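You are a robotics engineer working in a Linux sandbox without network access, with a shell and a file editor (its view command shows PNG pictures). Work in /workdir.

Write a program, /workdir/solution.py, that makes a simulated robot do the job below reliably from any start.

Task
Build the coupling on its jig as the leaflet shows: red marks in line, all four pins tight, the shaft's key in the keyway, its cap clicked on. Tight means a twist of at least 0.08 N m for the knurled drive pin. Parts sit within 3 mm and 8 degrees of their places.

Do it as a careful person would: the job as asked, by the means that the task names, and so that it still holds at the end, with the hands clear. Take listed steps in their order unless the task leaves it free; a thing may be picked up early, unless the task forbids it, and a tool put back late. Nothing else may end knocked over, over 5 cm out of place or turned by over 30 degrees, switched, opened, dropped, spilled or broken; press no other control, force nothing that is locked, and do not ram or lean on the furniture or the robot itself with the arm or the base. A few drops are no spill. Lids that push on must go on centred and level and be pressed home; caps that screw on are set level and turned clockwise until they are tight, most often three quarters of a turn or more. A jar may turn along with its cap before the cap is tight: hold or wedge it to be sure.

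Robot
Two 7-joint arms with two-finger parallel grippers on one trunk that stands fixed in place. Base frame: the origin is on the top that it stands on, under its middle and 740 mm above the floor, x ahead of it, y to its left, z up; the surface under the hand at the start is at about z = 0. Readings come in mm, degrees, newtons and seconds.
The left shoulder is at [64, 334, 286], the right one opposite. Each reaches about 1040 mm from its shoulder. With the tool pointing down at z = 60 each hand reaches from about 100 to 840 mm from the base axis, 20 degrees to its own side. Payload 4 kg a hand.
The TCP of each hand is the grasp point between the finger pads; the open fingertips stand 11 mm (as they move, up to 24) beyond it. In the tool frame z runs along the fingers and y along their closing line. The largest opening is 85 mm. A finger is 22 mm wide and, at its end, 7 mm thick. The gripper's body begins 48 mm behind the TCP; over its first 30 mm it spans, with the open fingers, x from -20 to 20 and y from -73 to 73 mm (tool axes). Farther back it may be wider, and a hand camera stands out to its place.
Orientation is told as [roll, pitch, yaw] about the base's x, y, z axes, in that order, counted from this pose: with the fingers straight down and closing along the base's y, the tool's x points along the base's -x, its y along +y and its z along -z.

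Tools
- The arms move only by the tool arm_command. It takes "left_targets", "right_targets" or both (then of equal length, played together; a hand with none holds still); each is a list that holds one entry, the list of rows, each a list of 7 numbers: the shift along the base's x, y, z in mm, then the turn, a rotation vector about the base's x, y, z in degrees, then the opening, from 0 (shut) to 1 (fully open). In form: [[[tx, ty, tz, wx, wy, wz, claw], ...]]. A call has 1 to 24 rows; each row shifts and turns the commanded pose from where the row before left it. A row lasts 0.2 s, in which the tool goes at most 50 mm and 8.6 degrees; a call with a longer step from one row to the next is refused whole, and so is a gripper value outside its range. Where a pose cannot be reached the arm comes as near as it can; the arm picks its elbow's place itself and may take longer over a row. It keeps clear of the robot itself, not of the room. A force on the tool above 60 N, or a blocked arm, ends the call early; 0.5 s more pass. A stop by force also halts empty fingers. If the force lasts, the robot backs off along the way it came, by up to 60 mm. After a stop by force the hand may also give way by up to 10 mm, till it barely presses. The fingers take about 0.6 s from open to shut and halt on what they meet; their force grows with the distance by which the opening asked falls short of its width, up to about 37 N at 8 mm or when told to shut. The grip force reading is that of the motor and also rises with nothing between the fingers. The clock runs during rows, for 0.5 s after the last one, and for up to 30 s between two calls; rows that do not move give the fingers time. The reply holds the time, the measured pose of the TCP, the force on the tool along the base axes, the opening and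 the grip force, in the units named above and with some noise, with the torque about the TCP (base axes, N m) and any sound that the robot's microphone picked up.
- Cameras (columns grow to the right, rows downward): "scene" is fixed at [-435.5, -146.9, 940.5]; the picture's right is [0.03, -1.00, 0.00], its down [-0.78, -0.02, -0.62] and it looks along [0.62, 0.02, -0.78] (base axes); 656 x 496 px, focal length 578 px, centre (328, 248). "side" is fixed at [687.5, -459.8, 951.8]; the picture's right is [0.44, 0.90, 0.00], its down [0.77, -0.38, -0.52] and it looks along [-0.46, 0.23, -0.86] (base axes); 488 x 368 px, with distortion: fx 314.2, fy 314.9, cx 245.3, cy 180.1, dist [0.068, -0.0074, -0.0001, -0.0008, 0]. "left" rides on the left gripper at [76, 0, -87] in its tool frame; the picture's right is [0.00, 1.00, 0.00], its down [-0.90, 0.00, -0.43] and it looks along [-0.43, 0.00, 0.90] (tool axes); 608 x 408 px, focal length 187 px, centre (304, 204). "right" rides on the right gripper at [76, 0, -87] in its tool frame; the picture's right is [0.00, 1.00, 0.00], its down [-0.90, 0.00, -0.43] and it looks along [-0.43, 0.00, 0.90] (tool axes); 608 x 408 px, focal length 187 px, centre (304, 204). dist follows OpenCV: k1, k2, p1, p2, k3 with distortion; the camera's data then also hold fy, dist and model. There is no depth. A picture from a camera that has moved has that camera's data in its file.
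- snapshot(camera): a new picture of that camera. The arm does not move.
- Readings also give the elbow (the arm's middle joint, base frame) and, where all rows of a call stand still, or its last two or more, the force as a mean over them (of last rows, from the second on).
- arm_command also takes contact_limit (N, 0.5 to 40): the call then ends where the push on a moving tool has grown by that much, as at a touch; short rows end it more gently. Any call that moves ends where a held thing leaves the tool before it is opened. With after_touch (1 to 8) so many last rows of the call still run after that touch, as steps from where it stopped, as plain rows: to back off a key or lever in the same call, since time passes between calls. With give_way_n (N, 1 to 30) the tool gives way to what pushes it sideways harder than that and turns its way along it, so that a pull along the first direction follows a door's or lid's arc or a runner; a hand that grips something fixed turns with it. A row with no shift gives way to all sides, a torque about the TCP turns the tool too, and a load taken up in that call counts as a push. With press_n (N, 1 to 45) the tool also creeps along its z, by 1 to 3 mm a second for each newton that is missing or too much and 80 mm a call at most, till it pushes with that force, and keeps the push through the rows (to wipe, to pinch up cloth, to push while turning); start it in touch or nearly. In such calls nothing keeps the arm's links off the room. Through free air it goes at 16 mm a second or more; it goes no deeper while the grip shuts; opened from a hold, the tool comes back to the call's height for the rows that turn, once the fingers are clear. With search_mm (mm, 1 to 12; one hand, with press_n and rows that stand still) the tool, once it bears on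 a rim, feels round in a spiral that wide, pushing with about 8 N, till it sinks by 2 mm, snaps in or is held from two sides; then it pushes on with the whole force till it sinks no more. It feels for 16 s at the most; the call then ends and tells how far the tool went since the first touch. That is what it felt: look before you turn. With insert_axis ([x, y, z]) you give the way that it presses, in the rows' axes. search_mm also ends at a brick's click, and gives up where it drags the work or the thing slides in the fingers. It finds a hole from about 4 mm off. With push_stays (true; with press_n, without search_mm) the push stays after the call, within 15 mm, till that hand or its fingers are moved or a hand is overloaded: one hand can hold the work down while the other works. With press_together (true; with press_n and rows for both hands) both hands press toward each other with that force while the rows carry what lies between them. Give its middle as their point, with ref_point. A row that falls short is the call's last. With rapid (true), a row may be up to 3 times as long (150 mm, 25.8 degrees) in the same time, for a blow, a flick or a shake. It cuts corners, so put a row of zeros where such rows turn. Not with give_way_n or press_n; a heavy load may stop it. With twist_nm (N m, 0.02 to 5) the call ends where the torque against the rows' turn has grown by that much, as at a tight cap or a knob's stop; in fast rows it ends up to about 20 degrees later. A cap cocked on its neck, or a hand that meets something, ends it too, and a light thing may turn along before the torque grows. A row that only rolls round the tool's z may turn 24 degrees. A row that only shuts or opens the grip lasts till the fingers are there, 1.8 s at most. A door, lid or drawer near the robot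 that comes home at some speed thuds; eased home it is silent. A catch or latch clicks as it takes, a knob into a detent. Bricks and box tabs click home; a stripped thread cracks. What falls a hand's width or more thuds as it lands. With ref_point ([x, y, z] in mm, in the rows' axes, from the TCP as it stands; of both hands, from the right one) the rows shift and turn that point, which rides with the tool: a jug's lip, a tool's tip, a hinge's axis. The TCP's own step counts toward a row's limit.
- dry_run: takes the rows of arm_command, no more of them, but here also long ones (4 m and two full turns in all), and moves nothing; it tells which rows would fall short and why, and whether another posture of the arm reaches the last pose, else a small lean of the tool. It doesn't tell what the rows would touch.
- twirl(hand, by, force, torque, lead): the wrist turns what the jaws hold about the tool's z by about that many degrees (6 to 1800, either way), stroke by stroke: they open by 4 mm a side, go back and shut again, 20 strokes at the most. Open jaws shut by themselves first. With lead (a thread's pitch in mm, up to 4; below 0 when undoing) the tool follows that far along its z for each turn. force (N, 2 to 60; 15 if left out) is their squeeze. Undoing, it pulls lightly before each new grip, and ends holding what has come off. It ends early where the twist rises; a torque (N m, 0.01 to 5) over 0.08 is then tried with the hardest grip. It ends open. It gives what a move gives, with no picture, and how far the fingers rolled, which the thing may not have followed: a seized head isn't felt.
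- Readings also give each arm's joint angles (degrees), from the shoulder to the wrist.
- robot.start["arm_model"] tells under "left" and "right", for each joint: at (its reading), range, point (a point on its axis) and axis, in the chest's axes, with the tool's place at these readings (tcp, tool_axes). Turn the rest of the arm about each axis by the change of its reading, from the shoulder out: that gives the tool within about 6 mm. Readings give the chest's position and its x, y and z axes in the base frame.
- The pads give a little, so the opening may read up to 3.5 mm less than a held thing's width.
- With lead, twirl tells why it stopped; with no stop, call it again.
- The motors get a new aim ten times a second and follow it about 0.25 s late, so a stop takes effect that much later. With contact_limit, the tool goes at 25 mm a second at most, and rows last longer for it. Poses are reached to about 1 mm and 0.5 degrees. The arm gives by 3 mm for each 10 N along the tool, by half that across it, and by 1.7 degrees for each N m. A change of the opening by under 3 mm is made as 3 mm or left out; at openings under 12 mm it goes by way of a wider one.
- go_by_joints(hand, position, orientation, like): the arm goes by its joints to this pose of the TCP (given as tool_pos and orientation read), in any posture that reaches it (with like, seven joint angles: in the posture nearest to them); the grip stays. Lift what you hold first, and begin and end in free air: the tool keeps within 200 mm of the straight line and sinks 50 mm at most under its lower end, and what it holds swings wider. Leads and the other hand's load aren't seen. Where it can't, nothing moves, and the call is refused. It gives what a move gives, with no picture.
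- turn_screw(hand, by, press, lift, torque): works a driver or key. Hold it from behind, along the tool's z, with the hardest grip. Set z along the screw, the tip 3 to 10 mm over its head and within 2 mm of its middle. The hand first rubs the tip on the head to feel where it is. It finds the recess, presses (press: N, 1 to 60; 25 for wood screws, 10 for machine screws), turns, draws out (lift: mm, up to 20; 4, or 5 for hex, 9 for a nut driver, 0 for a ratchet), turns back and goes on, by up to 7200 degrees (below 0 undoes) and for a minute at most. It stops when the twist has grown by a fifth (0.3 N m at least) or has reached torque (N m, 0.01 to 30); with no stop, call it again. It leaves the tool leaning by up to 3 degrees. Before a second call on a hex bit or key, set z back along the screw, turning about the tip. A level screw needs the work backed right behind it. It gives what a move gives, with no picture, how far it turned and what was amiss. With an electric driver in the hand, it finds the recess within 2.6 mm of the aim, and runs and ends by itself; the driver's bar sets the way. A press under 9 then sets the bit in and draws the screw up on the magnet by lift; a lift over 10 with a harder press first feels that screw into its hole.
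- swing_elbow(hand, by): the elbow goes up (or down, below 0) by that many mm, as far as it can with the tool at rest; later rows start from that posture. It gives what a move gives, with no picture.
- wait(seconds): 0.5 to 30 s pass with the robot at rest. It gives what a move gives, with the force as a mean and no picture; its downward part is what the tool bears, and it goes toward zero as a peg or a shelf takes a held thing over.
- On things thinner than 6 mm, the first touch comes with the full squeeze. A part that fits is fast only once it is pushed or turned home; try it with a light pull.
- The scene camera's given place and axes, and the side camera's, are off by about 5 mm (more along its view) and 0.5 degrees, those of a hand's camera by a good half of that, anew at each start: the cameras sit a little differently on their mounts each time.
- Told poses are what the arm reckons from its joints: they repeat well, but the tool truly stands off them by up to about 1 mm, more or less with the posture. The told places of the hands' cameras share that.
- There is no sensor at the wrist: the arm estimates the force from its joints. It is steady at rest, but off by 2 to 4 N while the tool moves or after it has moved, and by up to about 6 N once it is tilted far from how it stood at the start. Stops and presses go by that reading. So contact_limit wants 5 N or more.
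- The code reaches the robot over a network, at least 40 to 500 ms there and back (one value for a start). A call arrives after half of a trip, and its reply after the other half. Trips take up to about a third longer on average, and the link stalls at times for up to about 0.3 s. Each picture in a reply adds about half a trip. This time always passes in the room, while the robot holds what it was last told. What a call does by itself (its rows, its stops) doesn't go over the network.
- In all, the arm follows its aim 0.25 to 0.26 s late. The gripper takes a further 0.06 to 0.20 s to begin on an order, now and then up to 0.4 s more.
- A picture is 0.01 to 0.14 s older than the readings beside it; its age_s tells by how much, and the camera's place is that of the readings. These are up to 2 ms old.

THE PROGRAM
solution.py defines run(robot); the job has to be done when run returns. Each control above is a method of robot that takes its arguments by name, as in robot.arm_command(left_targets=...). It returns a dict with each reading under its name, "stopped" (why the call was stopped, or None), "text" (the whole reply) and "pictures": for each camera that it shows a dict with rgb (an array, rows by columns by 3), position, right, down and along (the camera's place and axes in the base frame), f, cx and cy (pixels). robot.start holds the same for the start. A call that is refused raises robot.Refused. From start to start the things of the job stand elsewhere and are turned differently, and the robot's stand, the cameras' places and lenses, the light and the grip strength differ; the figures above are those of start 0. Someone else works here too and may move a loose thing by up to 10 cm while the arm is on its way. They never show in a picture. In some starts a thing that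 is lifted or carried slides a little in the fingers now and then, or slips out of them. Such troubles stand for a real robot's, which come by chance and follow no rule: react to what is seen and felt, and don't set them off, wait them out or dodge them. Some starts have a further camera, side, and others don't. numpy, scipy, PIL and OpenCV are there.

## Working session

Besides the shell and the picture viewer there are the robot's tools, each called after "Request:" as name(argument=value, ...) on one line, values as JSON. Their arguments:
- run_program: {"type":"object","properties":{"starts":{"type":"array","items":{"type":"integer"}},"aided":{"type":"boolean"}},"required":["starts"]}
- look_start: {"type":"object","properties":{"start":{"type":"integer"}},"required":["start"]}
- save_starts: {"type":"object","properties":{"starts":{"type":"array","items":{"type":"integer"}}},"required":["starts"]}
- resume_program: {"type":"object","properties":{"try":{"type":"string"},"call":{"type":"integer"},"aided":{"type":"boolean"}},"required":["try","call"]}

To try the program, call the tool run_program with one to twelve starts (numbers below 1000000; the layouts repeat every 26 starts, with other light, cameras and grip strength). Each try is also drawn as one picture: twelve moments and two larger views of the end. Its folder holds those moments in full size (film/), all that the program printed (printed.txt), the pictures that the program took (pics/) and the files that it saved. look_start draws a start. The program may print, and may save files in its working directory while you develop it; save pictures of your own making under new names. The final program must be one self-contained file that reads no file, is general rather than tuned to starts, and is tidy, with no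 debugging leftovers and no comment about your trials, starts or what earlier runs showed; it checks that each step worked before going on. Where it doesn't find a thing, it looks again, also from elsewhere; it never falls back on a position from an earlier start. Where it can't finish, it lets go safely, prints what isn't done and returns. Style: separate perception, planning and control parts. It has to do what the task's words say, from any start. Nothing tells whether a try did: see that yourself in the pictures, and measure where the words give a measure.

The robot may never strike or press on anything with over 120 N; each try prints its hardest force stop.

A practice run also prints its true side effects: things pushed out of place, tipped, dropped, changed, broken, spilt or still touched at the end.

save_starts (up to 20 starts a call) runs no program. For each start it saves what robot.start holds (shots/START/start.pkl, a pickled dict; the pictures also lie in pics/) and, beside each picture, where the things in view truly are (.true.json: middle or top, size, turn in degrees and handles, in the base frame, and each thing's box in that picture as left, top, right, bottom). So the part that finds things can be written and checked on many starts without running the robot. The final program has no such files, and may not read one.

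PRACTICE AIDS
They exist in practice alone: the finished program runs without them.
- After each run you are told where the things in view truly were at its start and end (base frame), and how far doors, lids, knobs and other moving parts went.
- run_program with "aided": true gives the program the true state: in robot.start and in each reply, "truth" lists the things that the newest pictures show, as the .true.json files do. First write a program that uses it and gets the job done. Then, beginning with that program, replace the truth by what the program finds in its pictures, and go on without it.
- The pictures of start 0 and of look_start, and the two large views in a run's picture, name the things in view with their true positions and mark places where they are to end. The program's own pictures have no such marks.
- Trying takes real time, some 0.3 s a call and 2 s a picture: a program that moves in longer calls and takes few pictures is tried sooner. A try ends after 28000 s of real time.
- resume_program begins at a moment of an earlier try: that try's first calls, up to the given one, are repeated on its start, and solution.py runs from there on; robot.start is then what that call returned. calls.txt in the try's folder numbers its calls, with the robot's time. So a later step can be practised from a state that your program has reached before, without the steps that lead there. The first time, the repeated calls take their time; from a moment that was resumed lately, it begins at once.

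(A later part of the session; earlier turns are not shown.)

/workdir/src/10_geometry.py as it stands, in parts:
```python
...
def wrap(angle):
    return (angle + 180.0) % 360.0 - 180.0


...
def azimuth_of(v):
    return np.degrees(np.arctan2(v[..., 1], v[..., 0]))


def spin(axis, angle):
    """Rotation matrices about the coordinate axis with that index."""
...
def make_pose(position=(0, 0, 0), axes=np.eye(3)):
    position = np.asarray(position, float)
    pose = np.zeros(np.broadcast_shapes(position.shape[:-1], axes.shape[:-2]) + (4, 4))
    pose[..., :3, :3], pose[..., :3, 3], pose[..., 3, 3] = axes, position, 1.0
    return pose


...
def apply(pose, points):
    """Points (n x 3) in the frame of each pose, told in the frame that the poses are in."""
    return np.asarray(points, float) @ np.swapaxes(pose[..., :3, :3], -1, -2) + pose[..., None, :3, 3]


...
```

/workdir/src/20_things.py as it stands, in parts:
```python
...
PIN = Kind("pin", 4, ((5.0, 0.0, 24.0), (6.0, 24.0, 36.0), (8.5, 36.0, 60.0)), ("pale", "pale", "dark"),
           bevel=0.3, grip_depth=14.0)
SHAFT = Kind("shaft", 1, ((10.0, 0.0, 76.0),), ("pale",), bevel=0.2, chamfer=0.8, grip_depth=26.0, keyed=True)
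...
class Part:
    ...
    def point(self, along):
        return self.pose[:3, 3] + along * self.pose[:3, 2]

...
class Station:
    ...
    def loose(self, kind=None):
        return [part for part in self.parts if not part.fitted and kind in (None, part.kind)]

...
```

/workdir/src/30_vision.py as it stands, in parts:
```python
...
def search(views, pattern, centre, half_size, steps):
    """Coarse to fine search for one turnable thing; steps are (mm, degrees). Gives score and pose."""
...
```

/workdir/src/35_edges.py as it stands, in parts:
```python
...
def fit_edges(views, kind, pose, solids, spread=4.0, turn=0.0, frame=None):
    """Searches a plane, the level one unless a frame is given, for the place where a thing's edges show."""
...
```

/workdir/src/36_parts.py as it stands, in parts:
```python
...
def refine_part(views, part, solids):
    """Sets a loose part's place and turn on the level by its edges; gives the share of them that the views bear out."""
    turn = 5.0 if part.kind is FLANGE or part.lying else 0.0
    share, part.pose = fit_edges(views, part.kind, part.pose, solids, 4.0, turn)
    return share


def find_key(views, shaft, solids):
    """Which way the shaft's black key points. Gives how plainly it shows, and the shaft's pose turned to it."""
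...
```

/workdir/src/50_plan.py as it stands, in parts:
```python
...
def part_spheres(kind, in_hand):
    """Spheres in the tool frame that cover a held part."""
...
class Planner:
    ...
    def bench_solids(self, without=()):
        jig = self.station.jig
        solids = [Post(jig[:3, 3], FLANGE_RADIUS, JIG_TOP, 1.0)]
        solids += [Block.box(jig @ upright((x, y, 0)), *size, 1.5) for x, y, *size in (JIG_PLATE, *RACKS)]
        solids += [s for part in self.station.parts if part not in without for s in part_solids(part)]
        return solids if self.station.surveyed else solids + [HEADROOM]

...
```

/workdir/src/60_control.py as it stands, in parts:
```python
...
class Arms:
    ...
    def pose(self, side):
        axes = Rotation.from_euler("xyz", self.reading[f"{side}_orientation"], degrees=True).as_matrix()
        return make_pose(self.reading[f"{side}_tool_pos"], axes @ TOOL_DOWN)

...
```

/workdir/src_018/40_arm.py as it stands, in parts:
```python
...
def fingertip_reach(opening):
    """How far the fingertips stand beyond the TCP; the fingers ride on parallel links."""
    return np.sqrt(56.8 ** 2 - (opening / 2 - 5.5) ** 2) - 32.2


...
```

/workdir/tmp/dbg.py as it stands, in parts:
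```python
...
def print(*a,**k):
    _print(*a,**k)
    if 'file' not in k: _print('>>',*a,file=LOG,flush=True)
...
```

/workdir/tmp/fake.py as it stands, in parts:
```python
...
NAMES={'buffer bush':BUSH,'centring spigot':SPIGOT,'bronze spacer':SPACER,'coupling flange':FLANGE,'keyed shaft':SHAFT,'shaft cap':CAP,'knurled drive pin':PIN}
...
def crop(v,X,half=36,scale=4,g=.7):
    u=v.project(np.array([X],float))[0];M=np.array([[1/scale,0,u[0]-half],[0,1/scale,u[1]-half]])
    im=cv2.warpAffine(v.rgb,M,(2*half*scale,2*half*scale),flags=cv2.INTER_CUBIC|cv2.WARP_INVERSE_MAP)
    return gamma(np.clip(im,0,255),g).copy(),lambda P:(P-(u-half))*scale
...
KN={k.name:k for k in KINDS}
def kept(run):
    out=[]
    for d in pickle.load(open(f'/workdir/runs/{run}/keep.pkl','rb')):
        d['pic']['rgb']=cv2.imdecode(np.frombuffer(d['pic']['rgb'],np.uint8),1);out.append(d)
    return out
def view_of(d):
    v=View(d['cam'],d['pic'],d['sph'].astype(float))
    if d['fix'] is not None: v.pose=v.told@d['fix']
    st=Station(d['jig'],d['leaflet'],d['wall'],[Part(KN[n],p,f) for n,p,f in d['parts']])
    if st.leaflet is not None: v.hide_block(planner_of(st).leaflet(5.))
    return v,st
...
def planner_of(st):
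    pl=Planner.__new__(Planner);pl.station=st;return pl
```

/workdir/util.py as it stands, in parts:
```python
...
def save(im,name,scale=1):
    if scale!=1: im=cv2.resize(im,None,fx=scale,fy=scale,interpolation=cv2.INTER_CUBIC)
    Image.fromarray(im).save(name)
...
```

View /workdir/start0/pics/000_scene.png

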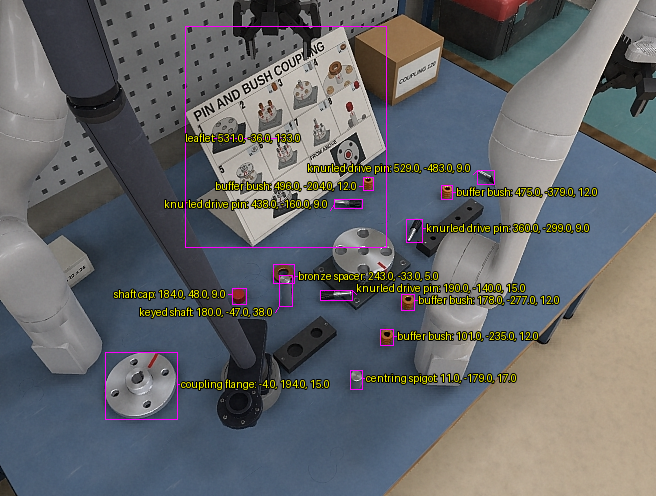

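```bash
cd /workdir && cat tmp/fake.py; cat tmp/t15.py; cat tmp/t20.py; cat tmp/hand.py; cat tmp/stray.py; cat res.sh; ls runs | tail -20; ls runs/$(ls runs | tail -1)
```

```text
exec(open('/workdir/tmp/lib.py').read())
JIGS=pickle.load(open('/workdir/tmp/jigs.pkl','rb'))
NAMES={'buffer bush':BUSH,'centring spigot':SPIGOT,'bronze spacer':SPACER,'coupling flange':FLANGE,'keyed shaft':SHAFT,'shaft cap':CAP,'knurled drive pin':PIN}
def true_parts(T,n=None):
    out=[]
    for t in T:
        k=NAMES.get(t['name'])
        if not k: continue
        c=np.array(t['centre'],float)
        if t['tilt']>45:
            P=lying_pose(k,c,t['yaw'] if n is None else pickle.load(open('/workdir/tmp/ph.pkl','rb'))[n,tuple(c)],90-t['tilt'])
            if t['tilt']==90:P[2,3]=k.radius
        else: P=upright(c-UP*k.length/2,t['yaw']-90)
        out.append(Part(k,P))
    return out
class Fake:
    class Refused(Exception): pass
    def __init__(s,n):
        s.start=load(n);s.r=dict(s.start);s.m={k:ArmModel(s.start,k) for k in SIDES};s.calls=0
    def set(s,side,q):
        T=s.m[side].forward(q);s.r=dict(s.r)
        s.r[side+'_joint angles']=q.tolist();s.r[side+'_tool_pos']=T[:3,3].tolist();s.r[side+'_orientation']=Rotation.from_matrix(T[:3,:3]@TOOL_DOWN).as_euler('xyz',degrees=True).tolist();s.calls+=1
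        return s.r
    def go_by_joints(s,hand,position,orientation,like):
        s.r['time_s']+=1.2+np.abs(np.subtract(like,s.r[hand+'_joint angles'])).max()/20
        return s.set(hand,np.array(like))
def world(n):
    R=Fake(n);st=Station();st.jig,st.leaflet=JIGS[n];st.wall=528.
    pl=Planner(R.start,st);ar=Arms(R,pl);pl.choose_rest();return R,st,pl,ar
DATA={0:'007',14:'007',3:'008',6:'008',9:'008',17:'008',22:'008',24:'008'}
def data(n):
    out,jig,leaf,wall,fix,T=pickle.load(open(f'/workdir/runs/{DATA[n]}_start{n}/out.pkl','rb'))
    st=Station(jig,leaf,wall);V=[]
    for tag,cam,pic,sph,q in out:
        v=View(cam,pic,sph);v.pose=v.told@fix.get(cam,np.eye(4));v.hide_block(planner_of(st).leaflet(5.));v.tag=tag;V.append(v)
    return st,V,T
def crop(v,X,half=36,scale=4,g=.7):
    u=v.project(np.array([X],float))[0];M=np.array([[1/scale,0,u[0]-half],[0,1/scale,u[1]-half]])
    im=cv2.warpAffine(v.rgb,M,(2*half*scale,2*half*scale),flags=cv2.INTER_CUBIC|cv2.WARP_INVERSE_MAP)
    return gamma(np.clip(im,0,255),g).copy(),lambda P:(P-(u-half))*scale
def data2(n):
    st,V,T=data(n)
    import os
    f=f'/workdir/tmp/fix{n}.pkl'
    if not os.path.exists(f): pickle.dump({side:calibrate_camera([v for v in V if v.tag=='survey' and v.name==side][:7],st.jig)[0] for side in SIDES},open(f,'wb'))
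    F=pickle.load(open(f,'rb'))
    for v in V: v.pose=v.told@F.get(v.name,np.eye(4))
    return st,V,T
KN={k.name:k for k in KINDS}
def kept(run):
    out=[]
    for d in pickle.load(open(f'/workdir/runs/{run}/keep.pkl','rb')):
        d['pic']['rgb']=cv2.imdecode(np.frombuffer(d['pic']['rgb'],np.uint8),1);out.append(d)
    return out
def view_of(d):
    v=View(d['cam'],d['pic'],d['sph'].astype(float))
    if d['fix'] is not None: v.pose=v.told@d['fix']
    st=Station(d['jig'],d['leaflet'],d['wall'],[Part(KN[n],p,f) for n,p,f in d['parts']])
    if st.leaflet is not None: v.hide_block(planner_of(st).leaflet(5.))
    return v,st
def draw(im,v,P,col=(0,255,0),sc=1,closed=True):
    cv2.polylines(im,[np.round(((v.project(np.array(P,float))+.5)*sc-.5)*8).astype(np.int32)],closed,col,1,cv2.LINE_AA,3)

def planner_of(st):
    pl=Planner.__new__(Planner);pl.station=st;return pl
exec(open('/workdir/tmp/fake.py').read())
for n in (map(int,sys.argv[1:]) if sys.argv[1:] else STARTS):
    R,st,pl,ar=world(n);st.parts=true_parts(truth(n),n);st.surveyed=True;tp=TransferPlanner(pl);O=np.zeros(3)
    for p in st.loose(PIN): p.pose=resting_pose(PIN,p.middle,azimuth_of(p.pose[:3,2]),st.jig)
    for kind,pos in [(BUSH,h) for h in HOLES]+[(SPIGOT,O),(SPACER,O),(FLANGE,O)]+[(PIN,h) for h in HOLES]+[(SHAFT,O),(CAP,O)]:
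        seat=seat_on(st.jig,kind,pos);t0=time.time();x=tp.choose(kind,seat);t0=time.time()-t0;part=x.part if x else st.loose(kind)[0]
        if x:
            side=x.pick.side;m=pl.models[side];q=x.pick.joints
            for P in x.pick.poses[1:6]: q,_=m.follow(q,P)
            pl.joints={side:q,other_side(side):pl.rest[other_side(side)]};st.parts.remove(part)
            load=part_spheres(kind,np.linalg.inv(x.pick.poses[4])@part.pose);t=time.time()
            ps=PathSearch(pl,side,q,x.place.joints,hand_spheres(x.width),load,9.);path=ps.find();t=time.time()-t
            if path is None: print(n,kind.name,'NO PATH',ps.end_gaps,t)
            else:
                Q=np.array([q,*path]);P=ps._load_place(m.forward(Q))
                print(n,kind.name,'%.1f+%.1fs'%(t0,t),side[0],'c%.1f'%x.cost,'S' if x.seat.on_bench else '',' '.join('%d/%d'%(np.linalg.norm(p[:2]-st.jig[:2,3]),p[2]) for p in P),'| dq',np.abs(np.diff(Q,axis=0)).max(-1).round().astype(int))
            st.parts.append(part)
        part.pose,part.fitted=shifted(seat.pose,5*UP*(kind is PIN)),True
exec(open('/workdir/tmp/stray.py').read())
rows=[]
for run,X,n0,n1,kind,reach in (('018_start4',(124,-275,9),485,999,SHAFT,(50,50,25)),('018_start10',(264,-193,70),110,999,BUSH,(20,20,25)),('018_start9',(424,-294,15),0,90,PIN,(40,40,25)),('018_start9',(313,-398,12),0,70,BUSH,(20,20,25))):
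    V=[]
    for d in kept(run):
        if n0<=d['n']<=n1: v,st=view_of(d);V.append(v)
    V=best_views(V,np.array(X,float),12);W=[]
    for v in V:
        if all(unit(v.pose[:3,3]-X)@unit(w.pose[:3,3]-X)<.97 for w in W): W.append(v)
    st.parts=st.fitted();st.surveyed=True;sol=planner_of(st).bench_solids()+[FLOOR];t=time.time()
    s,p=fit_stray(W[:5],kind,np.add(X,[5.,-6,8]),reach,sol)
    print(run,len(W),'%.1fs'%(time.time()-t),round(s,2),p.middle,round(p.tilt),round(azimuth_of(p.pose[:3,2])));rows.append(overlay(W,p,5))
save(np.vstack(rows),'tmp/a.png')
exec(open('/workdir/tmp/fake.py').read())
rows=[]
for tag in('shut','hover'):
  ims=[]
  K=[d for d in kept('018_start4') if d.get('tag')==tag]
  K2=[d for d in kept('018_start5') if d.get('tag')==tag]
  pick=[K[0],K2[4],K2[5],K2[7],K2[8],[d for d in K if d['kind']=='shaft'][0],K2[11],K2[12]]
  for d in pick:
    v,st=view_of(d);k=KN[d['kind']];P=d['tool']@d['hold']
    im=gamma(d['pic']['rgb'],.7);sc=2
    im=cv2.resize(im,None,fx=sc,fy=sc,interpolation=cv2.INTER_CUBIC)
    pts,_=outline(k,apply(np.linalg.inv(P),[v.pose[:3,3]])[0])
    for u in v.project(apply(P,pts))[::2]: cv2.circle(im,tuple(np.round((u+.5)*sc-.5).astype(int)),0,(0,255,0),-1)
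    ims.append(im[2*155:2*295,2*259:2*349])
  rows.append(np.hstack(ims))
save(np.vstack(rows),'tmp/a.png')
exec(open('/workdir/tmp/fake.py').read())
def overlay(views,part,count=6,half=30,scale=3):
    ims=[]
    for v in views[:count]:
        px=v.lens[0,0]/np.linalg.norm(part.middle-v.pose[:3,3]);h=int(px*(np.hypot(part.kind.radius,part.kind.length/2)+8));sc=max(1,round(90/h))
        im,f=crop(v,part.middle,h,sc,.8);pts,_=outline(part.kind,apply(np.linalg.inv(part.pose),[v.pose[:3,3]])[0])
        for u in f(v.project(apply(part.pose,pts))): cv2.circle(im,tuple(np.round(u).astype(int)),1 if sc>2 else 0,(0,255,0),-1)
        ims.append(cv2.resize(im,(170,170),interpolation=cv2.INTER_AREA))
    while len(ims)<count: ims.append(ims[0]*0)
    return np.hstack(ims)
#!/bin/sh
# res.sh TRY CALL: debug build that resumes from that try's saved state
python3 -c "
import base64;print('RESUME=($2,%r)'%base64.b64encode(open('/workdir/runs/$1/state_$2.pkl','rb').read()).decode())" > /workdir/tmp/resume.py
/workdir/build.sh tmp/dbg.py tmp/resume.py
009_start0
010_start0
011_start0
012_start0
013_start0
014_start0
015_start0
016_start0
017_start0
017_start1
017_start2
017_start3
018_start10
018_start2
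018_start4
018_start5
018_start6
018_start7
018_start8
018_start9
calls.txt
film
film.png
keep.pkl
log.txt
pics
printed.txt
solution.py
state_0.pkl
state_103.pkl
state_121.pkl
state_138.pkl
state_169.pkl
state_184.pkl
state_206.pkl
state_241.pkl
state_266.pkl
state_306.pkl
state_319.pkl
state_334.pkl
state_346.pkl
state_358.pkl
state_501.pkl
state_503.pkl
state_71.pkl
state_87.pkl
```

```bash
cd /workdir && cat tmp/lib.py; cat > tmp/t21.py <<'EOF'
exec(open('/workdir/tmp/fake.py').read())
import collections
def in_hand(v,k,tool,hold,width,turn):
    P=tool@hold
    frame=tool@make_pose((0,0,fingertip_reach(width)-8),spin(0,90.))
    return fit_edges([v],k,P,[],6.,turn,frame)
for run in sys.argv[1:]:
  for d in kept(run):
    if d.get('tag')!='hover': continue
    k=KN[d['kind']];n=len(part_spheres(k,d['hold']));sph=d['sph'].astype(float)
    L=part_spheres(k,d['tool']@d['hold']);d['sph']=sph[np.linalg.norm(sph[:,None,:3]-L[:,:3],axis=-1).min(1)>1.5+0*1] if 0 else sph[~((np.linalg.norm(sph[:,None,:3]-L[:,:3],axis=-1)<2.5)&(np.abs(sph[:,None,3]-L[:,3])<.01)).any(1)]
    v,st=view_of(d);p=Part(k,d['tool']@d['hold'])
    T=[t for t in d['truth'] if NAMES.get(t['name']) is k]
    if not T: continue
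    t=min(T,key=lambda t:np.linalg.norm(t['centre']-p.middle))
    s,P=in_hand(v,k,d['tool'],d['hold'],d['width'],10. if k in(PIN,) else 0.);q=Part(k,P)
    print(run[-2:],d['n'],k.name,'%.2f'%s,'true',(t['centre']-p.middle).round(1),'fit',(q.middle-p.middle).round(1),'tilt',t['tilt'],round(p.tilt),round(q.tilt))
EOF
python3 tmp/t21.py 018_start4 018_start5 018_start8 018_start10 018_start6
```

```text
import sys,glob,time; sys.path.insert(0,'/workdir')
from util import *
for _f in sorted(glob.glob('/workdir/src/[0-8]*.py')): exec(compile(open(_f).read(),_f,'exec'))
np.set_printoptions(precision=2,suppress=True,linewidth=170)
t4 70 bush 0.44 true [ 0.1  0.2 -4.9] fit [ 1.7 -0.4 -7.3] tilt 1 0 0
t4 88 bush 0.63 true [-0.3 -0.2  0.8] fit [-0.2  0.   0.6] tilt 0 0 0
t4 108 bush 0.47 true [1.2 0.2 0.2] fit [ 1.1 -0.6 -1.7] tilt 0 0 0
t4 127 bush 0.57 true [ 0.2 -0.   0.8] fit [ 0.7 -1.2  5.1] tilt 0 0 0
t4 148 bush 0.59 true [ 0.2 -0.4  0.2] fit [0.5 0.6 0.3] tilt 1 0 0
t4 169 spigot 0.59 true [-0.7  0.3 -0.1] fit [ 0.6  0.7 -0. ] tilt 1 1 1
t4 186 spacer 0.57 true [-0.5 -0.7  0.2] fit [ 0.5  0.1 -0.9] tilt 0 0 0
t4 202 flange 0.39 true [-0.3  0.1  0.8] fit [-0.7 -0.1  1.3] tilt 0 0 0
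t4 222 pin 0.53 true [-0.4 -0.6  0.8] fit [-1.7  6.6 -0.2] tilt 1 0 6
t4 277 pin 0.61 true [-0.1 -1.2  1. ] fit [-3.4 13.   1.6] tilt 1 0 7
t4 294 pin 0.55 true [ 0.1  0.2 -0.1] fit [-0.1  0.2  2.9] tilt 89 90 82
t4 318 pin 0.53 true [ 1.2 -0.  -1.4] fit [-0.   1.  -3.4] tilt 0 0 8
t4 371 pin 0.54 true [ 0.  -0.4  0.9] fit [ 0.5 -0.1  0.7] tilt 0 0 7
t4 449 shaft 0.74 true [-11.7  -2.8  -0.2] fit [-10.5  -2.7   0.7] tilt 0 0 0
t5 67 bush 0.47 true [-0.8  0.3  0.2] fit [-0.4  1.4 -1.1] tilt 0 0 0
t5 86 bush 0.63 true [ 0.2 -0.2 -0.1] fit [ 0.8 -0.5 -1.7] tilt 1 0 0
t5 102 bush 0.64 true [ 0.8 -0.4  0.4] fit [ 2.6 -0.7 -3.7] tilt 1 0 0
t5 117 bush 0.70 true [ 0.  -1.   0.1] fit [ 1.7 -0.5 -2.3] tilt 0 0 0
t5 136 spigot 0.65 true [-0.6  0.4 -0.6] fit [-0.6  0.   0. ] tilt 0 0 0
t5 153 spacer 0.43 true [-0.2  0.6 -0.6] fit [ 0.3 -0.3  0.9] tilt 0 0 0
t5 170 flange 0.53 true [-0.   0.2  0.2] fit [ 0.1 -0.   0.5] tilt 0 0 0
t5 192 pin 0.60 true [-0.2 -0.2 -1.6] fit [-0.  -5.3 -1.2] tilt 1 1 5
t5 208 pin 0.44 true [ 0.7 -1.   0.3] fit [ 2.9 -1.7  0.3] tilt 0 1 8
t5 225 pin 0.66 true [-0.2  0.3  0.1] fit [-0.2  0.6 -0.8] tilt 1 0 14
t5 245 pin 0.35 true [-0.7  0.   0.6] fit [ 0.1 -0.2 -1.7] tilt 2 0 2
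t5 329 shaft 0.71 true [-1.3 -0.9 -0.1] fit [-0.3 -0.2  0.8] tilt 0 0 0
t5 348 cap 0.93 true [-0.8 -0.5  0. ] fit [-2.2 -1.3  2.2] tilt 0 0 0
t8 68 bush 0.60 true [ 0.6  0.  -0. ] fit [ 1.2 -0.3 -2.2] tilt 0 0 0
t8 88 bush 0.69 true [-0.6  1.1 -0.4] fit [-0.6  1.  -1.1] tilt 0 0 0
t8 103 bush 0.54 true [ 0.2  0.3 -0.1] fit [ 0.6 -1.1 -2.8] tilt 1 0 0
t8 120 bush 0.65 true [ 0.1 -0.8 -0.2] fit [-1.9 -1.8 -2.4] tilt 0 0 0
t8 141 spigot 0.71 true [-0.   0.2 -0.5] fit [-0.5  0.4 -0.1] tilt 0 0 0
t8 157 spacer 0.59 true [ 0.4 -0.   0. ] fit [-1.4  0.  -1.1] tilt 0 0 0
t8 178 flange 0.57 true [-0.8 -0.8  0. ] fit [-2.1  0.  -0.7] tilt 0 0 0
t8 229 pin 0.36 true [ 0.1 -0.4  0.5] fit [  3.4 -13.2  -3.6] tilt 0 0 13
t8 279 pin 0.60 true [ 0.4 -0.  -0.5] fit [ 0.2 -0.6 -2.2] tilt 1 0 14
t8 298 pin 0.58 true [-0.5  0.3  0.1] fit [-0.4 -0.7 -0.4] tilt 0 0 3
t8 320 pin 0.44 true [-1.1  0.7  0.7] fit [-0.3  0.5  1.2] tilt 90 90 83
t8 347 pin 0.47 true [ 0.3 -0.9 -1.8] fit [-1.8  6.7 -1.5] tilt 1 1 2
t8 420 shaft 0.56 true [-0.1  1.6  0.2] fit [ 1.1 -0.7 -2.9] tilt 0 0 0
t8 469 shaft 0.60 true [-0.5  0.3  0.4] fit [0.9 0.2 1.8] tilt 1 0 0
10 67 bush 0.76 true [-0.2 -0.2 -0. ] fit [-0.2  0.6 -1.6] tilt 1 0 0
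10 161 bush 0.67 true [ 0.5 -0.3  0.9] fit [ 2.8 -1.6 -3.3] tilt 0 0 0
10 179 bush 0.71 true [ 0.7  0.2 -0. ] fit [-1.4  0.  -2.8] tilt 0 0 0
t6 79 bush 0.60 true [-0.7  0.1  0.4] fit [ 1.4  0.4 -1.5] tilt 1 0 0
t6 95 bush 0.57 true [-1.3  0.9  0.9] fit [0.3 0.  0.5] tilt 0 1 1
t6 113 bush 0.62 true [-0.5  0.9  0.6] fit [ 1.1 -0.  -0.7] tilt 0 0 0
t6 128 bush 0.80 true [-1.4  1.   1. ] fit [-0.5 -0.1  1.2] tilt 0 0 0
t6 145 spigot 0.73 true [-0.   0.1 -0.7] fit [-0.3  0.5  0.8] tilt 0 0 0
t6 161 spigot 0.64 true [-1.1 -0.  -0.4] fit [ 0.7 -0.5 -1.1] tilt 0 0 0
t6 177 spacer 0.66 true [-0.7 -0.1 -0.2] fit [ 0.4 -0.  -0.6] tilt 0 0 0
t6 199 flange 0.60 true [-0.5 -0.1  0.5] fit [-0.3  0.3  0.1] tilt 0 0 0
t6 219 pin 0.49 true [-0.1  0.5  1.6] fit [ 0.8 -2.9  0. ] tilt 0 1 6
t6 237 pin 0.32 true [-1.1 -0.1  0.3] fit [ 5.6 -5.6  2. ] tilt 1 0 1
t6 254 pin 0.46 true [-1.9  2.   0.1] fit [-5.   5.1 -9.3] tilt 90 90 75
t6 278 pin 0.59 true [-0.2 -0.   1.6] fit [-0.4 -1.4  0.9] tilt 1 0 13
t6 296 pin 0.40 true [ 0.7  1.3 -0.5] fit [ 4.4 -0.   4.7] tilt 89 90 84
t6 322 pin 0.63 true [ 0.3  0.  -0.2] fit [-0.  -8.7 -2.1] tilt 1 0 1
```

```bash
cd /workdir && grep -h twirl runs/018_start6/log.txt | cut -c1-330 | head -24; grep -n -A32 "STEP put in the shaft" runs/018_start8/log.txt | cut -c1-200 | head -50
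```

```text
   334 816.9 tighten twirl r {'by': 360, 'force': 15, 'torque': 0.15} [219.3, 248.1, 128.7] [-1.5, -0.1, 0.2] 26.4 ['fingers rolled: 360.0', 'strokes: 3']
   336 849.3 tighten twirl r {'by': 360, 'force': 15, 'torque': 0.15} [219.2, 247.0, 128.3] [-0.9, -0.3, 1.1] 26.4 ['fingers rolled: 360.0', 'strokes: 3']
   338 890.5 tighten twirl r {'by': 360, 'force': 15, 'torque': 0.15} [219.5, 248.6, 127.2] [-1.0, 1.6, 1.4] 26.4 ['fingers rolled: 320.0', 'strokes: 4', 'stopped: the twist at the wrist rose to the torque asked for']
   340 912.7 tighten twirl r {'by': 360, 'force': 15, 'torque': 0.15} [219.1, 248.5, 129.1] [0.4, 0.2, 1.8] 27.1 ['fingers rolled: 22.0', 'strokes: 2', 'stopped: the twist at the wrist rose to the torque asked for']
   342 930.1 tighten twirl r {'by': 360, 'force': 15, 'torque': 0.15} [219.7, 248.4, 129.6] [-0.4, 0.2, 0.4] 25.9 ['fingers rolled: 53.0', 'strokes: 2', 'stopped: the twist at the wrist rose to the torque asked for']
   344 945.0 tighten twirl r {'by': 360, 'force': 15, 'torque': 0.15} [218.6, 248.7, 128.4] [-0.5, -0.2, -0.3] 25.9 ['fingers rolled: 43.0', 'strokes: 2', 'stopped: the twist at the wrist rose to the torque asked for']
   346 961.2 tighten twirl r {'by': 360, 'force': 15, 'torque': 0.15} [219.2, 248.5, 129.4] [-1.5, 0.1, 0.6] 26.4 ['fingers rolled: 35.0', 'strokes: 2', 'stopped: the twist at the wrist rose to the torque asked for']
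   348 976.7 tighten twirl r {'by': 360, 'force': 15, 'torque': 0.15} [219.3, 248.2, 129.5] [0.1, 0.4, 1.0] 27.1 ['fingers rolled: 43.0', 'strokes: 2', 'stopped: the twist at the wrist rose to the torque asked for']
   354 1029.5 tighten twirl r {'by': 360, 'force': 15, 'torque': 0.15} [219.5, 249.1, 130.1] [-1.3, 0.0, 1.1] 26.4 ['fingers rolled: 194.0', 'strokes: 5', 'stopped: the twist at the wrist rose to the torque asked for']
   356 1045.7 tighten twirl r {'by': 360, 'force': 15, 'torque': 0.15} [221.1, 248.9, 128.6] [1.5, 0.5, -1.5] 26.4 ['fingers rolled: 39.0', 'strokes: 2', 'stopped: the twist at the wrist rose to the torque asked for']
   358 1060.8 tighten twirl r {'by': 360, 'force': 15, 'torque': 0.15} [220.6, 247.7, 128.9] [-1.9, 0.0, 0.3] 27.1 ['fingers rolled: 36.0', 'strokes: 2', 'stopped: the twist at the wrist rose to the torque asked for']
   360 1083.8 tighten twirl r {'by': 360, 'force': 15, 'torque': 0.15} [219.4, 249.9, 128.1] [0.7, -0.3, 0.4] 26.4 ['fingers rolled: 29.0', 'strokes: 2', 'stopped: the twist at the wrist rose to the torque asked for']
   362 1098.2 tighten twirl r {'by': 360, 'force': 15, 'torque': 0.15} [219.2, 250.2, 128.8] [-0.2, 0.0, -0.1] 25.9 ['fingers rolled: 32.0', 'strokes: 2', 'stopped: the twist at the wrist rose to the torque asked for']
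   364 1130.7 tighten twirl r {'by': 360, 'force': 15, 'torque': 0.15} [220.1, 249.2, 129.0] [0.2, 1.0, 1.5] 26.4 ['fingers rolled: 189.0', 'strokes: 4', 'stopped: the twist at the wrist rose to the torque asked for']
   366 1145.7 tighten twirl r {'by': 360, 'force': 15, 'torque': 0.15} [220.3, 249.0, 128.7] [-1.0, 1.3, 2.0] 26.4 ['fingers rolled: 42.0', 'strokes: 2', 'stopped: the twist at the wrist rose to the torque asked for']
   368 1161.0 tighten twirl r {'by': 360, 'force': 15, 'torque': 0.15} [220.1, 248.6, 128.9] [0.0, -0.4, -1.0] 27.1 ['fingers rolled: 42.0', 'strokes: 2', 'stopped: the twist at the wrist rose to the torque asked for']
   374 1187.0 tighten twirl r {'by': 360, 'force': 15, 'torque': 0.15} [221.8, 249.7, 129.1] [-1.2, 0.2, 3.0] 26.4 ['fingers rolled: 38.0', 'strokes: 2', 'stopped: the twist at the wrist rose to the torque asked for']
   376 1200.6 tighten twirl r {'by': 360, 'force': 15, 'torque': 0.15} [222.2, 249.2, 128.4] [0.8, 0.1, -0.5] 26.4 ['fingers rolled: 16.0', 'strokes: 2', 'stopped: the twist at the wrist rose to the torque asked for']
   378 1217.3 tighten twirl r {'by': 360, 'force': 15, 'torque': 0.15} [220.4, 247.8, 129.5] [-0.1, 1.0, -0.4] 27.1 ['fingers rolled: 44.0', 'strokes: 2', 'stopped: the twist at the wrist rose to the torque asked for']
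   380 1243.2 tighten twirl r {'by': 360, 'force': 15, 'torque': 0.15} [219.7, 249.8, 128.9] [0.6, -0.5, 1.3] 26.4 ['fingers rolled: 84.0', 'strokes: 3', 'stopped: the twist at the wrist rose to the torque asked for']
   382 1257.0 tighten twirl r {'by': 360, 'force': 15, 'torque': 0.15} [221.3, 249.6, 129.2] [-0.2, 0.9, -0.3] 27.1 ['fingers rolled: 22.0', 'strokes: 2', 'stopped: the twist at the wrist rose to the torque asked for']
   384 1286.5 tighten twirl r {'by': 360, 'force': 15, 'torque': 0.15} [219.4, 249.2, 128.8] [-0.4, -0.4, 0.0] 26.4 ['fingers rolled: 154.0', 'strokes: 4', 'stopped: the twist at the wrist rose to the torque asked for']
   386 1300.4 tighten twirl r {'by': 360, 'force': 15, 'torque': 0.15} [221.7, 249.9, 129.3] [-1.3, 0.0, 1.3] 27.1 ['fingers rolled: 22.0', 'strokes: 2', 'stopped: the twist at the wrist rose to the torque asked for']
   388 1314.0 tighten twirl r {'by': 360, 'force': 15, 'torque': 0.15} [221.2, 249.1, 128.6] [0.0, 0.6, 1.7] 26.4 ['fingers rolled: 22.0', 'strokes: 2', 'stopped: the twist at the wrist rose to the torque asked for']
464:STEP put in the shaft after call 403
465-   404 1289.3 <genexpr> go_by l  [158.5, -214.7, 134.8] [1.2, 0.8, 1.1] 25.9 
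466-   405 look left confirm
467-   406 1294.4 <genexpr> go_by l  [197.7, -219.1, 135.2] [-0.7, 0.9, 0.8] 25.9 
468-   407 look left confirm
469-   408 1305.3 <genexpr> go_by l  [190.6, -215.8, 134.5] [0.5, 0.4, -0.7] 25.9 
470-   409 look left confirm
471-TRANSFER shaft [ 174.8 -244.1   38. ] left  0 0 20.0 40.0 2.3 [ 78.5  45.8   0.   69.7   0.   64.5 -99.4] [ 70.8  41.1   0.   62.6   0.   76.2 139.3]
472-   410 1307.2 set_opening arm_c l  [190.6, -215.8, 134.4] [0.4, 0.3, -0.7] 40.0 
473-   411 1309.0 <genexpr> go_by l  [174.9, -243.8, 134.1] [0.1, 0.6, 0.1] 40.0 
474-   412 look left confirm
475-   413 1310.6 move arm_c l  [174.9, -244.1, 104.8] [0.4, -0.1, -0.6] 40.0 
476-   414 1313.0 move arm_c l {'contact_limit': 7.0} [174.6, -243.7, 74.4] [1.4, 0.8, -0.5] 40.0 
477-   415 1314.4 set_opening arm_c l  [174.6, -243.8, 74.5] [1.4, 0.5, 0.2] 19.5 
478-   416 look left _probe
479-     in hand shut true-believed [ 0.7  1.6 -0. ] tilt 0 0 yaw -88
480-   417 1316.3 move arm_c l  [174.8, -244.0, 144.3] [-1.2, -0.7, -1.2] 19.5 
481-   418 1319.7 <genexpr> go_by l  [174.3, -244.4, 194.6] [-0.3, 2.2, -2.6] 19.5 
482-   419 1332.3 <genexpr> go_by l  [249.3, -219.9, 218.3] [-0.4, 0.5, -1.9] 19.5 
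483-   420 look left _probe
484-     in hand hover true-believed [ 0.9  1.4 -0.2] tilt 0 0 yaw -88
485-   421 1335.3 move arm_c l {'contact_limit': 7.0} [249.5, -220.7, 180.9] [0.0, 1.1, -2.1] 19.5 
486-   422 1336.5 move arm_c l  [249.6, -220.7, 181.2] [0.0, 0.6, -1.8] 19.5 
487-   423 1338.8 move arm_c l {'contact_limit': 6.0} [250.0, -220.8, 172.4] [0.0, 0.9, -1.9] 19.5 ['stopped in row 9 (left hand): the force on the tool changed by as much as was asked; the c']
488-   424 1356.0 insert arm_c l {'press_n': 9.0, 'insert_axis': [0, 0, -1], 'search_mm': 4.0} [246.7, -220.8, 171.5] [3.2, 1.2, 5.4] 19.5 ['the left tool went since the first touch: [-3.2, 0.2, -0.9]
489-   425 1358.2 move arm_c l  [244.3, -220.1, 213.5] [0.1, 0.5, -2.4] 19.5 
490-   426 1372.7 <genexpr> go_by l  [174.6, -244.1, 194.5] [0.1, -0.5, -1.2] 19.5 
491-   427 1373.8 <genexpr> go_by l  [174.1, -244.5, 144.3] [0.4, -0.1, -1.5] 19.5 
492-   428 1375.4 move arm_c l  [175.0, -243.5, 94.8] [-0.8, 0.2, -1.9] 19.5 
493-   429 1378.6 move arm_c l {'contact_limit': 6.0} [174.6, -243.6, 73.9] [0.8, 0.5, -1.3] 19.5 
494-   430 1379.7 set_opening arm_c l  [174.3, -243.7, 74.1] [0.2, 0.7, 0.4] 28.8 
495-   431 1381.3 move arm_c l  [174.3, -243.9, 124.1] [1.1, 1.1, 0.5] 28.8 
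496->> put in the shaft: the shaft did not go in
```

```bash
cd /workdir && grep -n -A40 "TRANSFER shaft" runs/018_start4/log.txt | cut -c1-210 | head -34; grep -h "in hand" runs/01[78]*/log.txt | awk '{print}' | python3 -c "
import sys,re
for l in sys.stdin:
    v=[float(x) for x in re.search(r'\[(.*?)\]',l).group(1).split()]
    if max(map(abs,v))>2.5: print(l.rstrip())"
```

```text
497:TRANSFER shaft [ 127.6 -211.8   38. ] left  0 0 20.0 40.0 0.8 [ 82.8  40.9   0.   79.7   0.   59.4 -89.9] [70.8 41.   0.  62.8  0.  76.2 94.5]
498-   432 1456.6 set_opening arm_c l  [156.1, -228.0, 134.7] [-1.4, -0.8, -1.3] 40.0 
499-   433 1460.0 <genexpr> go_by l  [127.5, -212.0, 134.6] [-0.7, -0.6, -1.1] 40.0 
500-   434 look left confirm
501-   435 1462.8 <genexpr> go_by l  [153.3, -205.8, 135.0] [-0.8, -3.2, -2.6] 40.0 
502-   436 look left confirm
503:TRANSFER shaft [ 119.9 -215.4   38. ] left  0 0 20.0 40.0 1.1 [ 83.6  41.2   0.   79.1   0.   59.7 -92.8] [70.8 41.  -0.  62.8  0.  76.2 94.5]
504-   437 1464.9 set_opening arm_c l  [153.2, -205.8, 134.8] [-0.9, -3.2, -2.5] 40.0 
505-   438 1466.8 <genexpr> go_by l  [119.8, -215.8, 134.5] [-0.8, -0.8, -2.1] 40.0 
506-   439 look left confirm
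507-   440 1469.1 move arm_c l  [118.1, -213.8, 103.7] [-1.6, -0.8, -1.3] 40.0 
508-   441 1470.5 move arm_c l  [117.3, -214.6, 105.2] [-1.5, -0.5, -2.3] 40.0 
509-   442 1473.1 move arm_c l {'contact_limit': 7.0} [118.7, -214.6, 74.3] [-1.6, -0.5, -2.4] 40.0 
510-   443 1474.5 move arm_c l  [117.8, -215.0, 73.9] [-2.3, -0.7, -1.2] 40.0 
511-   444 1476.1 set_opening arm_c l  [117.8, -214.9, 73.8] [-2.1, -0.5, -0.5] 19.6 
512-   445 look left _probe
513-     in hand shut true-believed [11.1  0.9 -0. ] tilt 0 0 yaw -1
514-   446 1478.6 move arm_c l  [117.9, -214.4, 145.4] [-0.5, -0.6, -3.2] 19.6 
515-   447 1488.7 <genexpr> go_by l  [222.1, -185.3, 217.8] [-2.1, -0.7, -2.5] 19.6 
516-   448 1492.5 <genexpr> go_by l  [249.8, -219.1, 219.0] [-1.1, -1.0, -3.9] 19.6 
517-   449 look left _probe
518-     in hand hover true-believed [12.   0.2  0.2] tilt 0 0 yaw -2
519-   450 1496.1 move arm_c l {'contact_limit': 7.0} [250.3, -219.2, 179.5] [-2.0, -1.3, -3.8] 19.6 
520-   451 1497.5 move arm_c l  [250.0, -219.2, 180.7] [-0.8, -0.5, -4.0] 19.6 
521-   452 1499.6 move arm_c l {'contact_limit': 6.0} [249.7, -218.9, 176.0] [-0.7, 0.2, -3.3] 19.6 ['stopped in row 7 (left hand): the force on the tool changed by as much as was asked; the c']
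522-   453 1517.0 insert arm_c l {'press_n': 9.0, 'insert_axis': [0, 0, -1], 'search_mm': 4.0} [249.9, -219.5, 175.6] [-3.1, 1.6, 4.5] 19.6 ['the left tool went since the first touch: [0.0, -0.2, -0.2]']
523-   454 1519.3 move arm_c l  [252.0, -218.0, 213.0] [-1.1, -1.7, -3.9] 19.6 
524-   455 1529.4 <genexpr> go_by l  [190.5, -184.5, 224.9] [-1.4, -0.3, -3.4] 19.6 
525-   456 1532.8 <genexpr> go_by l  [118.0, -214.7, 144.4] [-1.7, -0.3, -3.7] 19.6 
526-   457 1534.6 move arm_c l  [117.3, -214.3, 95.4] [-1.1, -1.1, -3.0] 19.6 
527-   458 1538.0 move arm_c l {'contact_limit': 6.0} [118.7, -214.5, 73.7] [-1.6, -2.4, -3.0] 19.6 
528-   459 1539.5 set_opening arm_c l  [118.7, -214.5, 73.7] [-1.9, -2.1, -1.3] 29.2 
529-   460 1541.3 move arm_c l  [118.4, -214.5, 123.8] [-2.4, -1.2, -0.2] 29.2 
530->> put in the shaft: the shaft did not go in
     in hand shut true-believed [ 2.3  0.5 -3.3] tilt 102 99 yaw
     in hand hover true-believed [-0.1  0.2  4.9] tilt 1 0 yaw
     in hand shut true-believed [11.1  0.9 -0. ] tilt 0 0 yaw -1
     in hand hover true-believed [12.   0.2  0.2] tilt 0 0 yaw -2
     in hand shut true-believed [-3.2  0.3 -0.5] tilt 90 90 yaw
     in hand hover true-believed [-2.7 -0.1 -0.1] tilt 90 90 yaw
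```

```bash
cd /workdir && cat > tmp/t22.py <<'EOF'
exec(open('/workdir/tmp/stray.py').read())
rows=[]
for run in sys.argv[1:]:
    K=kept(run);D=[d for d in K if d['by']=='confirm' and any(n=='shaft' and np.linalg.norm(apply(np.linalg.inv(d['tool']),[p[:3,3]])[0][:2])<15 for n,p,f in d['parts'])][:4]
    if not D: continue
    V=[];t=[t for t in D[0]['truth'] if t['name']=='keyed shaft'][0]
    for d in D:
        v,st=view_of(d);V.append(v)
        if len(V)==1: sh=st.loose(SHAFT)[0];sol=planner_of(st).bench_solids([sh])
        s=refine_part(V,sh,sol);pl,P=find_key(V,sh.pose,sol);pl1,P1=find_key([v],sh.pose,sol)
        print(run,d['n'],'share %.2f'%s,(sh.middle-t['centre']).round(1),'cam rel key',round(wrap(azimuth_of(v.pose[:3,3]-sh.middle)-t['yaw']+90)),'plain %.2f'%pl,'err',round(wrap(azimuth_of(P[:3,0])-t['yaw']+90)),'single %.2f'%pl1,round(wrap(azimuth_of(P1[:3,0])-t['yaw']+90)))
    ims=[crop(v,sh.point(25),36,3)[0] for v in V]
    while len(ims)<4: ims.append(ims[0]*0)
    rows.append(np.hstack(ims))
save(np.vstack(rows),'tmp/a.png')
EOF
python3 tmp/t22.py 018_start8 018_start4 018_start5 017_start0
```

```text
018_start8 405 share 0.69 [-0.7  2.2  0. ] cam rel key 157 plain 0.00 err 37 single 0.00 37
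018_start8 407 share 0.55 [-1.6  1.2  0. ] cam rel key -102 plain 0.00 err 37 single 0.00 37
018_start8 409 share 0.59 [-1.7  1.   0. ] cam rel key 97 plain 0.00 err 37 single 0.00 37
018_start8 412 share 0.61 [-1.7  1.1  0. ] cam rel key 58 plain 0.00 err 37 single 0.00 37
018_start4 427 share 0.86 [-0.9  0.2  0. ] cam rel key 128 plain 0.00 err 7 single 0.00 7
018_start4 429 share 0.72 [-1.4  0.3  0. ] cam rel key -126 plain 0.00 err 7 single 0.00 7
018_start4 431 share 0.69 [-1.4  0.4  0. ] cam rel key -22 plain 0.00 err 7 single 0.00 7
018_start4 434 share 0.65 [-1.3  0.4  0. ] cam rel key 16 plain 0.00 err 7 single 0.00 7
018_start5 305 share 0.65 [-0.4 -1.   0. ] cam rel key 121 plain 0.00 err -29 single 0.00 -29
018_start5 310 share 0.41 [-2.   0.2  0. ] cam rel key -132 plain 0.00 err -29 single 0.00 -29
018_start5 312 share 0.40 [-2.1 -0.3  0. ] cam rel key -28 plain 0.00 err -29 single 0.00 -29
018_start5 314 share 0.43 [-2.3 -0.4  0. ] cam rel key 2 plain 0.00 err -29 single 0.00 -29
017_start0 400 share 0.68 [-0.9  0.9  0. ] cam rel key -141 plain 0.00 err 40 single 0.00 40
017_start0 402 share 0.82 [-1.2  1.5  0. ] cam rel key -38 plain 0.00 err 40 single 0.00 40
017_start0 404 share 0.82 [-1.3  1.5  0. ] cam rel key -7 plain 0.00 err 40 single 0.00 40
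017_start0 407 share 0.81 [-1.2  1.4  0. ] cam rel key 13 plain 0.00 err 40 single 0.00 40
```

View /workdir/tmp/a.png

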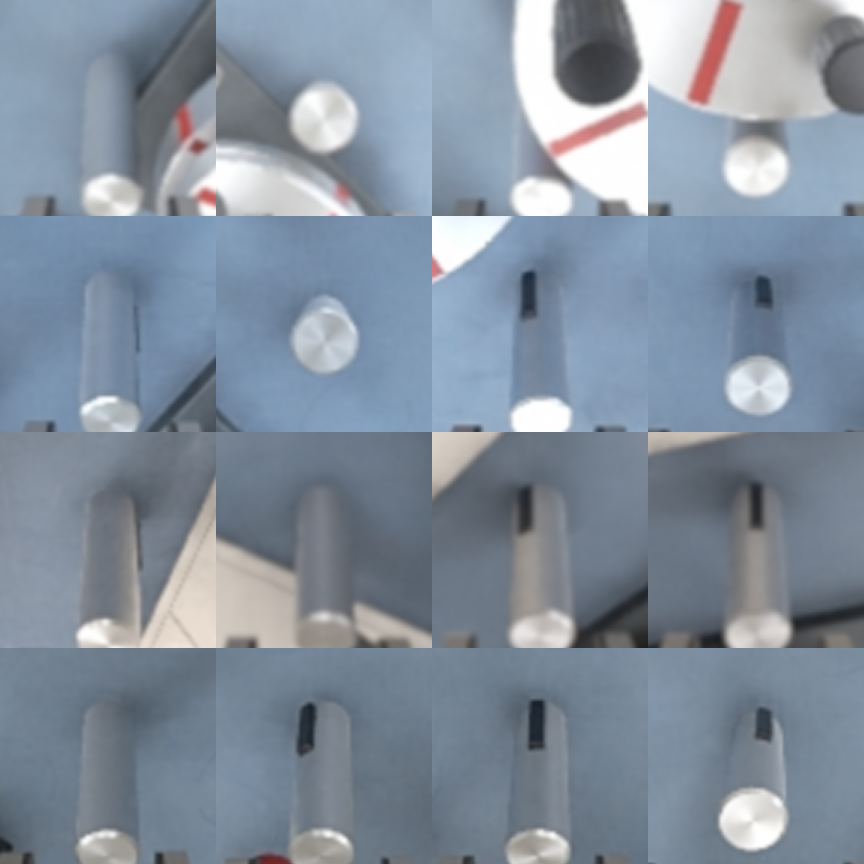

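```bash
cd /workdir && grep -h -i "snap" runs/01[78]*/log.txt | cut -c1-260 | head -5; grep -h "left the tool" runs/01[78]*/log.txt | cut -c1-230 | head -8; grep -h -B6 "shut on nothing" runs/01[78]*/log.txt | cut -c1-230 | head -12; grep -h -A12 "TRANSFER flange" runs/01[78]*/log.txt | grep "in hand hover"
```

```text
   436 1420.4 move arm_c l {'contact_limit': 32.0} [261.6, -191.8, 167.0] [0.2, 0.8, 12.3] 25.2 ['heard: snap']
   420 1358.5 move arm_c r {'contact_limit': 32.0} [198.8, 81.2, 169.3] [-2.7, -2.0, 8.2] 24.8 ['heard: snap']
   454 1419.4 move arm_c l {'contact_limit': 32.0} [330.0, -264.9, 170.9] [-1.6, 2.5, 12.1] 24.8 ['heard: snap']
   409 1422.7 move arm_c r {'contact_limit': 32.0} [200.5, 130.9, 169.2] [-0.7, -3.5, 18.2] 25.2 ['heard: snap']
   353 1256.5 move arm_c l {'contact_limit': 32.0} [329.5, -264.3, 170.9] [0.2, 4.6, 14.3] 24.9 ['heard: snap']
   196 477.8 <genexpr> go_by r  [492.7, -442.1, 111.3] [1.6, -1.7, -2.0] 0.0 ['stopped (right hand): the held thing left the tool; the commanded pose is now the measured']
   287 711.6 move arm_c r  [191.1, -116.3, 98.7] [2.9, 2.4, -1.0] 0.0 ['stopped in row 6 (right hand): the held thing left the tool; the commanded pose is now the']
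   171 380.8 <genexpr> go_by l  [232.7, 53.1, 117.8] [-0.6, -1.1, -1.3] 0.0 ['stopped (left hand): the held thing left the tool; the commanded pose is now the measured ']
   238 555.6 move arm_c r  [370.2, -499.0, 86.0] [0.6, 0.2, -0.1] 0.0 ['stopped in row 4 (right hand): the held thing left the tool; the commanded pose is now the']
   83 218.6 <genexpr> go_by l  [305.8, -191.7, 142.9] [-0.3, 0.6, -0.2] 0.0 ['stopped (left hand): the held thing left the tool; the commanded pose is now the measured ']
   238 586.4 <genexpr> go_by r  [406.5, -424.0, 84.8] [1.9, -1.0, -1.1] 0.0 ['stopped (right hand): the held thing left the tool; the commanded pose is now the measured']
   339 843.2 <genexpr> go_by l  [341.7, 49.3, 99.5] [-1.6, -1.1, -1.3] 0.0 ['stopped (left hand): the held thing left the tool; the commanded pose is now the measured ']
   484 1579.4 move arm_c l  [128.1, -213.6, 144.7] [0.1, -1.1, -1.8] 0.0 ['stopped in row 6 (left hand): the held thing left the tool; the commanded pose is now the ']
   382 969.5 tighten twirl l {'by': 360, 'force': 15, 'torque': 0.15} [219.3, -250.7, 128.1] [-0.8, 0.2, -0.9] 26.3 ['fingers rolled: 360.0', 'strokes: 3']
   383 970.9 move arm_c l {'contact_limit': 7.0} [218.7, -250.1, 129.3] [-0.7, -0.4, -1.9] 26.3 
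   384 1002.2 tighten twirl l {'by': 360, 'force': 15, 'torque': 0.15} [219.5, -250.6, 129.3] [-1.3, 1.3, -1.0] 25.9 ['fingers rolled: 360.0', 'strokes: 3']
   385 1003.6 move arm_c l {'contact_limit': 7.0} [218.5, -249.6, 129.2] [-0.6, 0.5, -2.0] 25.9 
   386 1034.6 tighten twirl l {'by': 360, 'force': 15, 'torque': 0.15} [219.1, -250.4, 127.9] [-1.7, 0.6, -1.0] 26.3 ['fingers rolled: 360.0', 'strokes: 3']
   387 1036.0 move arm_c l {'contact_limit': 7.0} [219.0, -250.1, 129.3] [-1.5, -1.0, -2.3] 26.3 
   388 1071.1 tighten twirl l {'by': 360, 'force': 15, 'torque': 0.15} [219.0, -250.2, 134.0] [-1.6, -0.7, -1.0] 0.0 ['fingers rolled: 2.0', 'strokes: 2', 'stopped: the grip shut on nothing']
```

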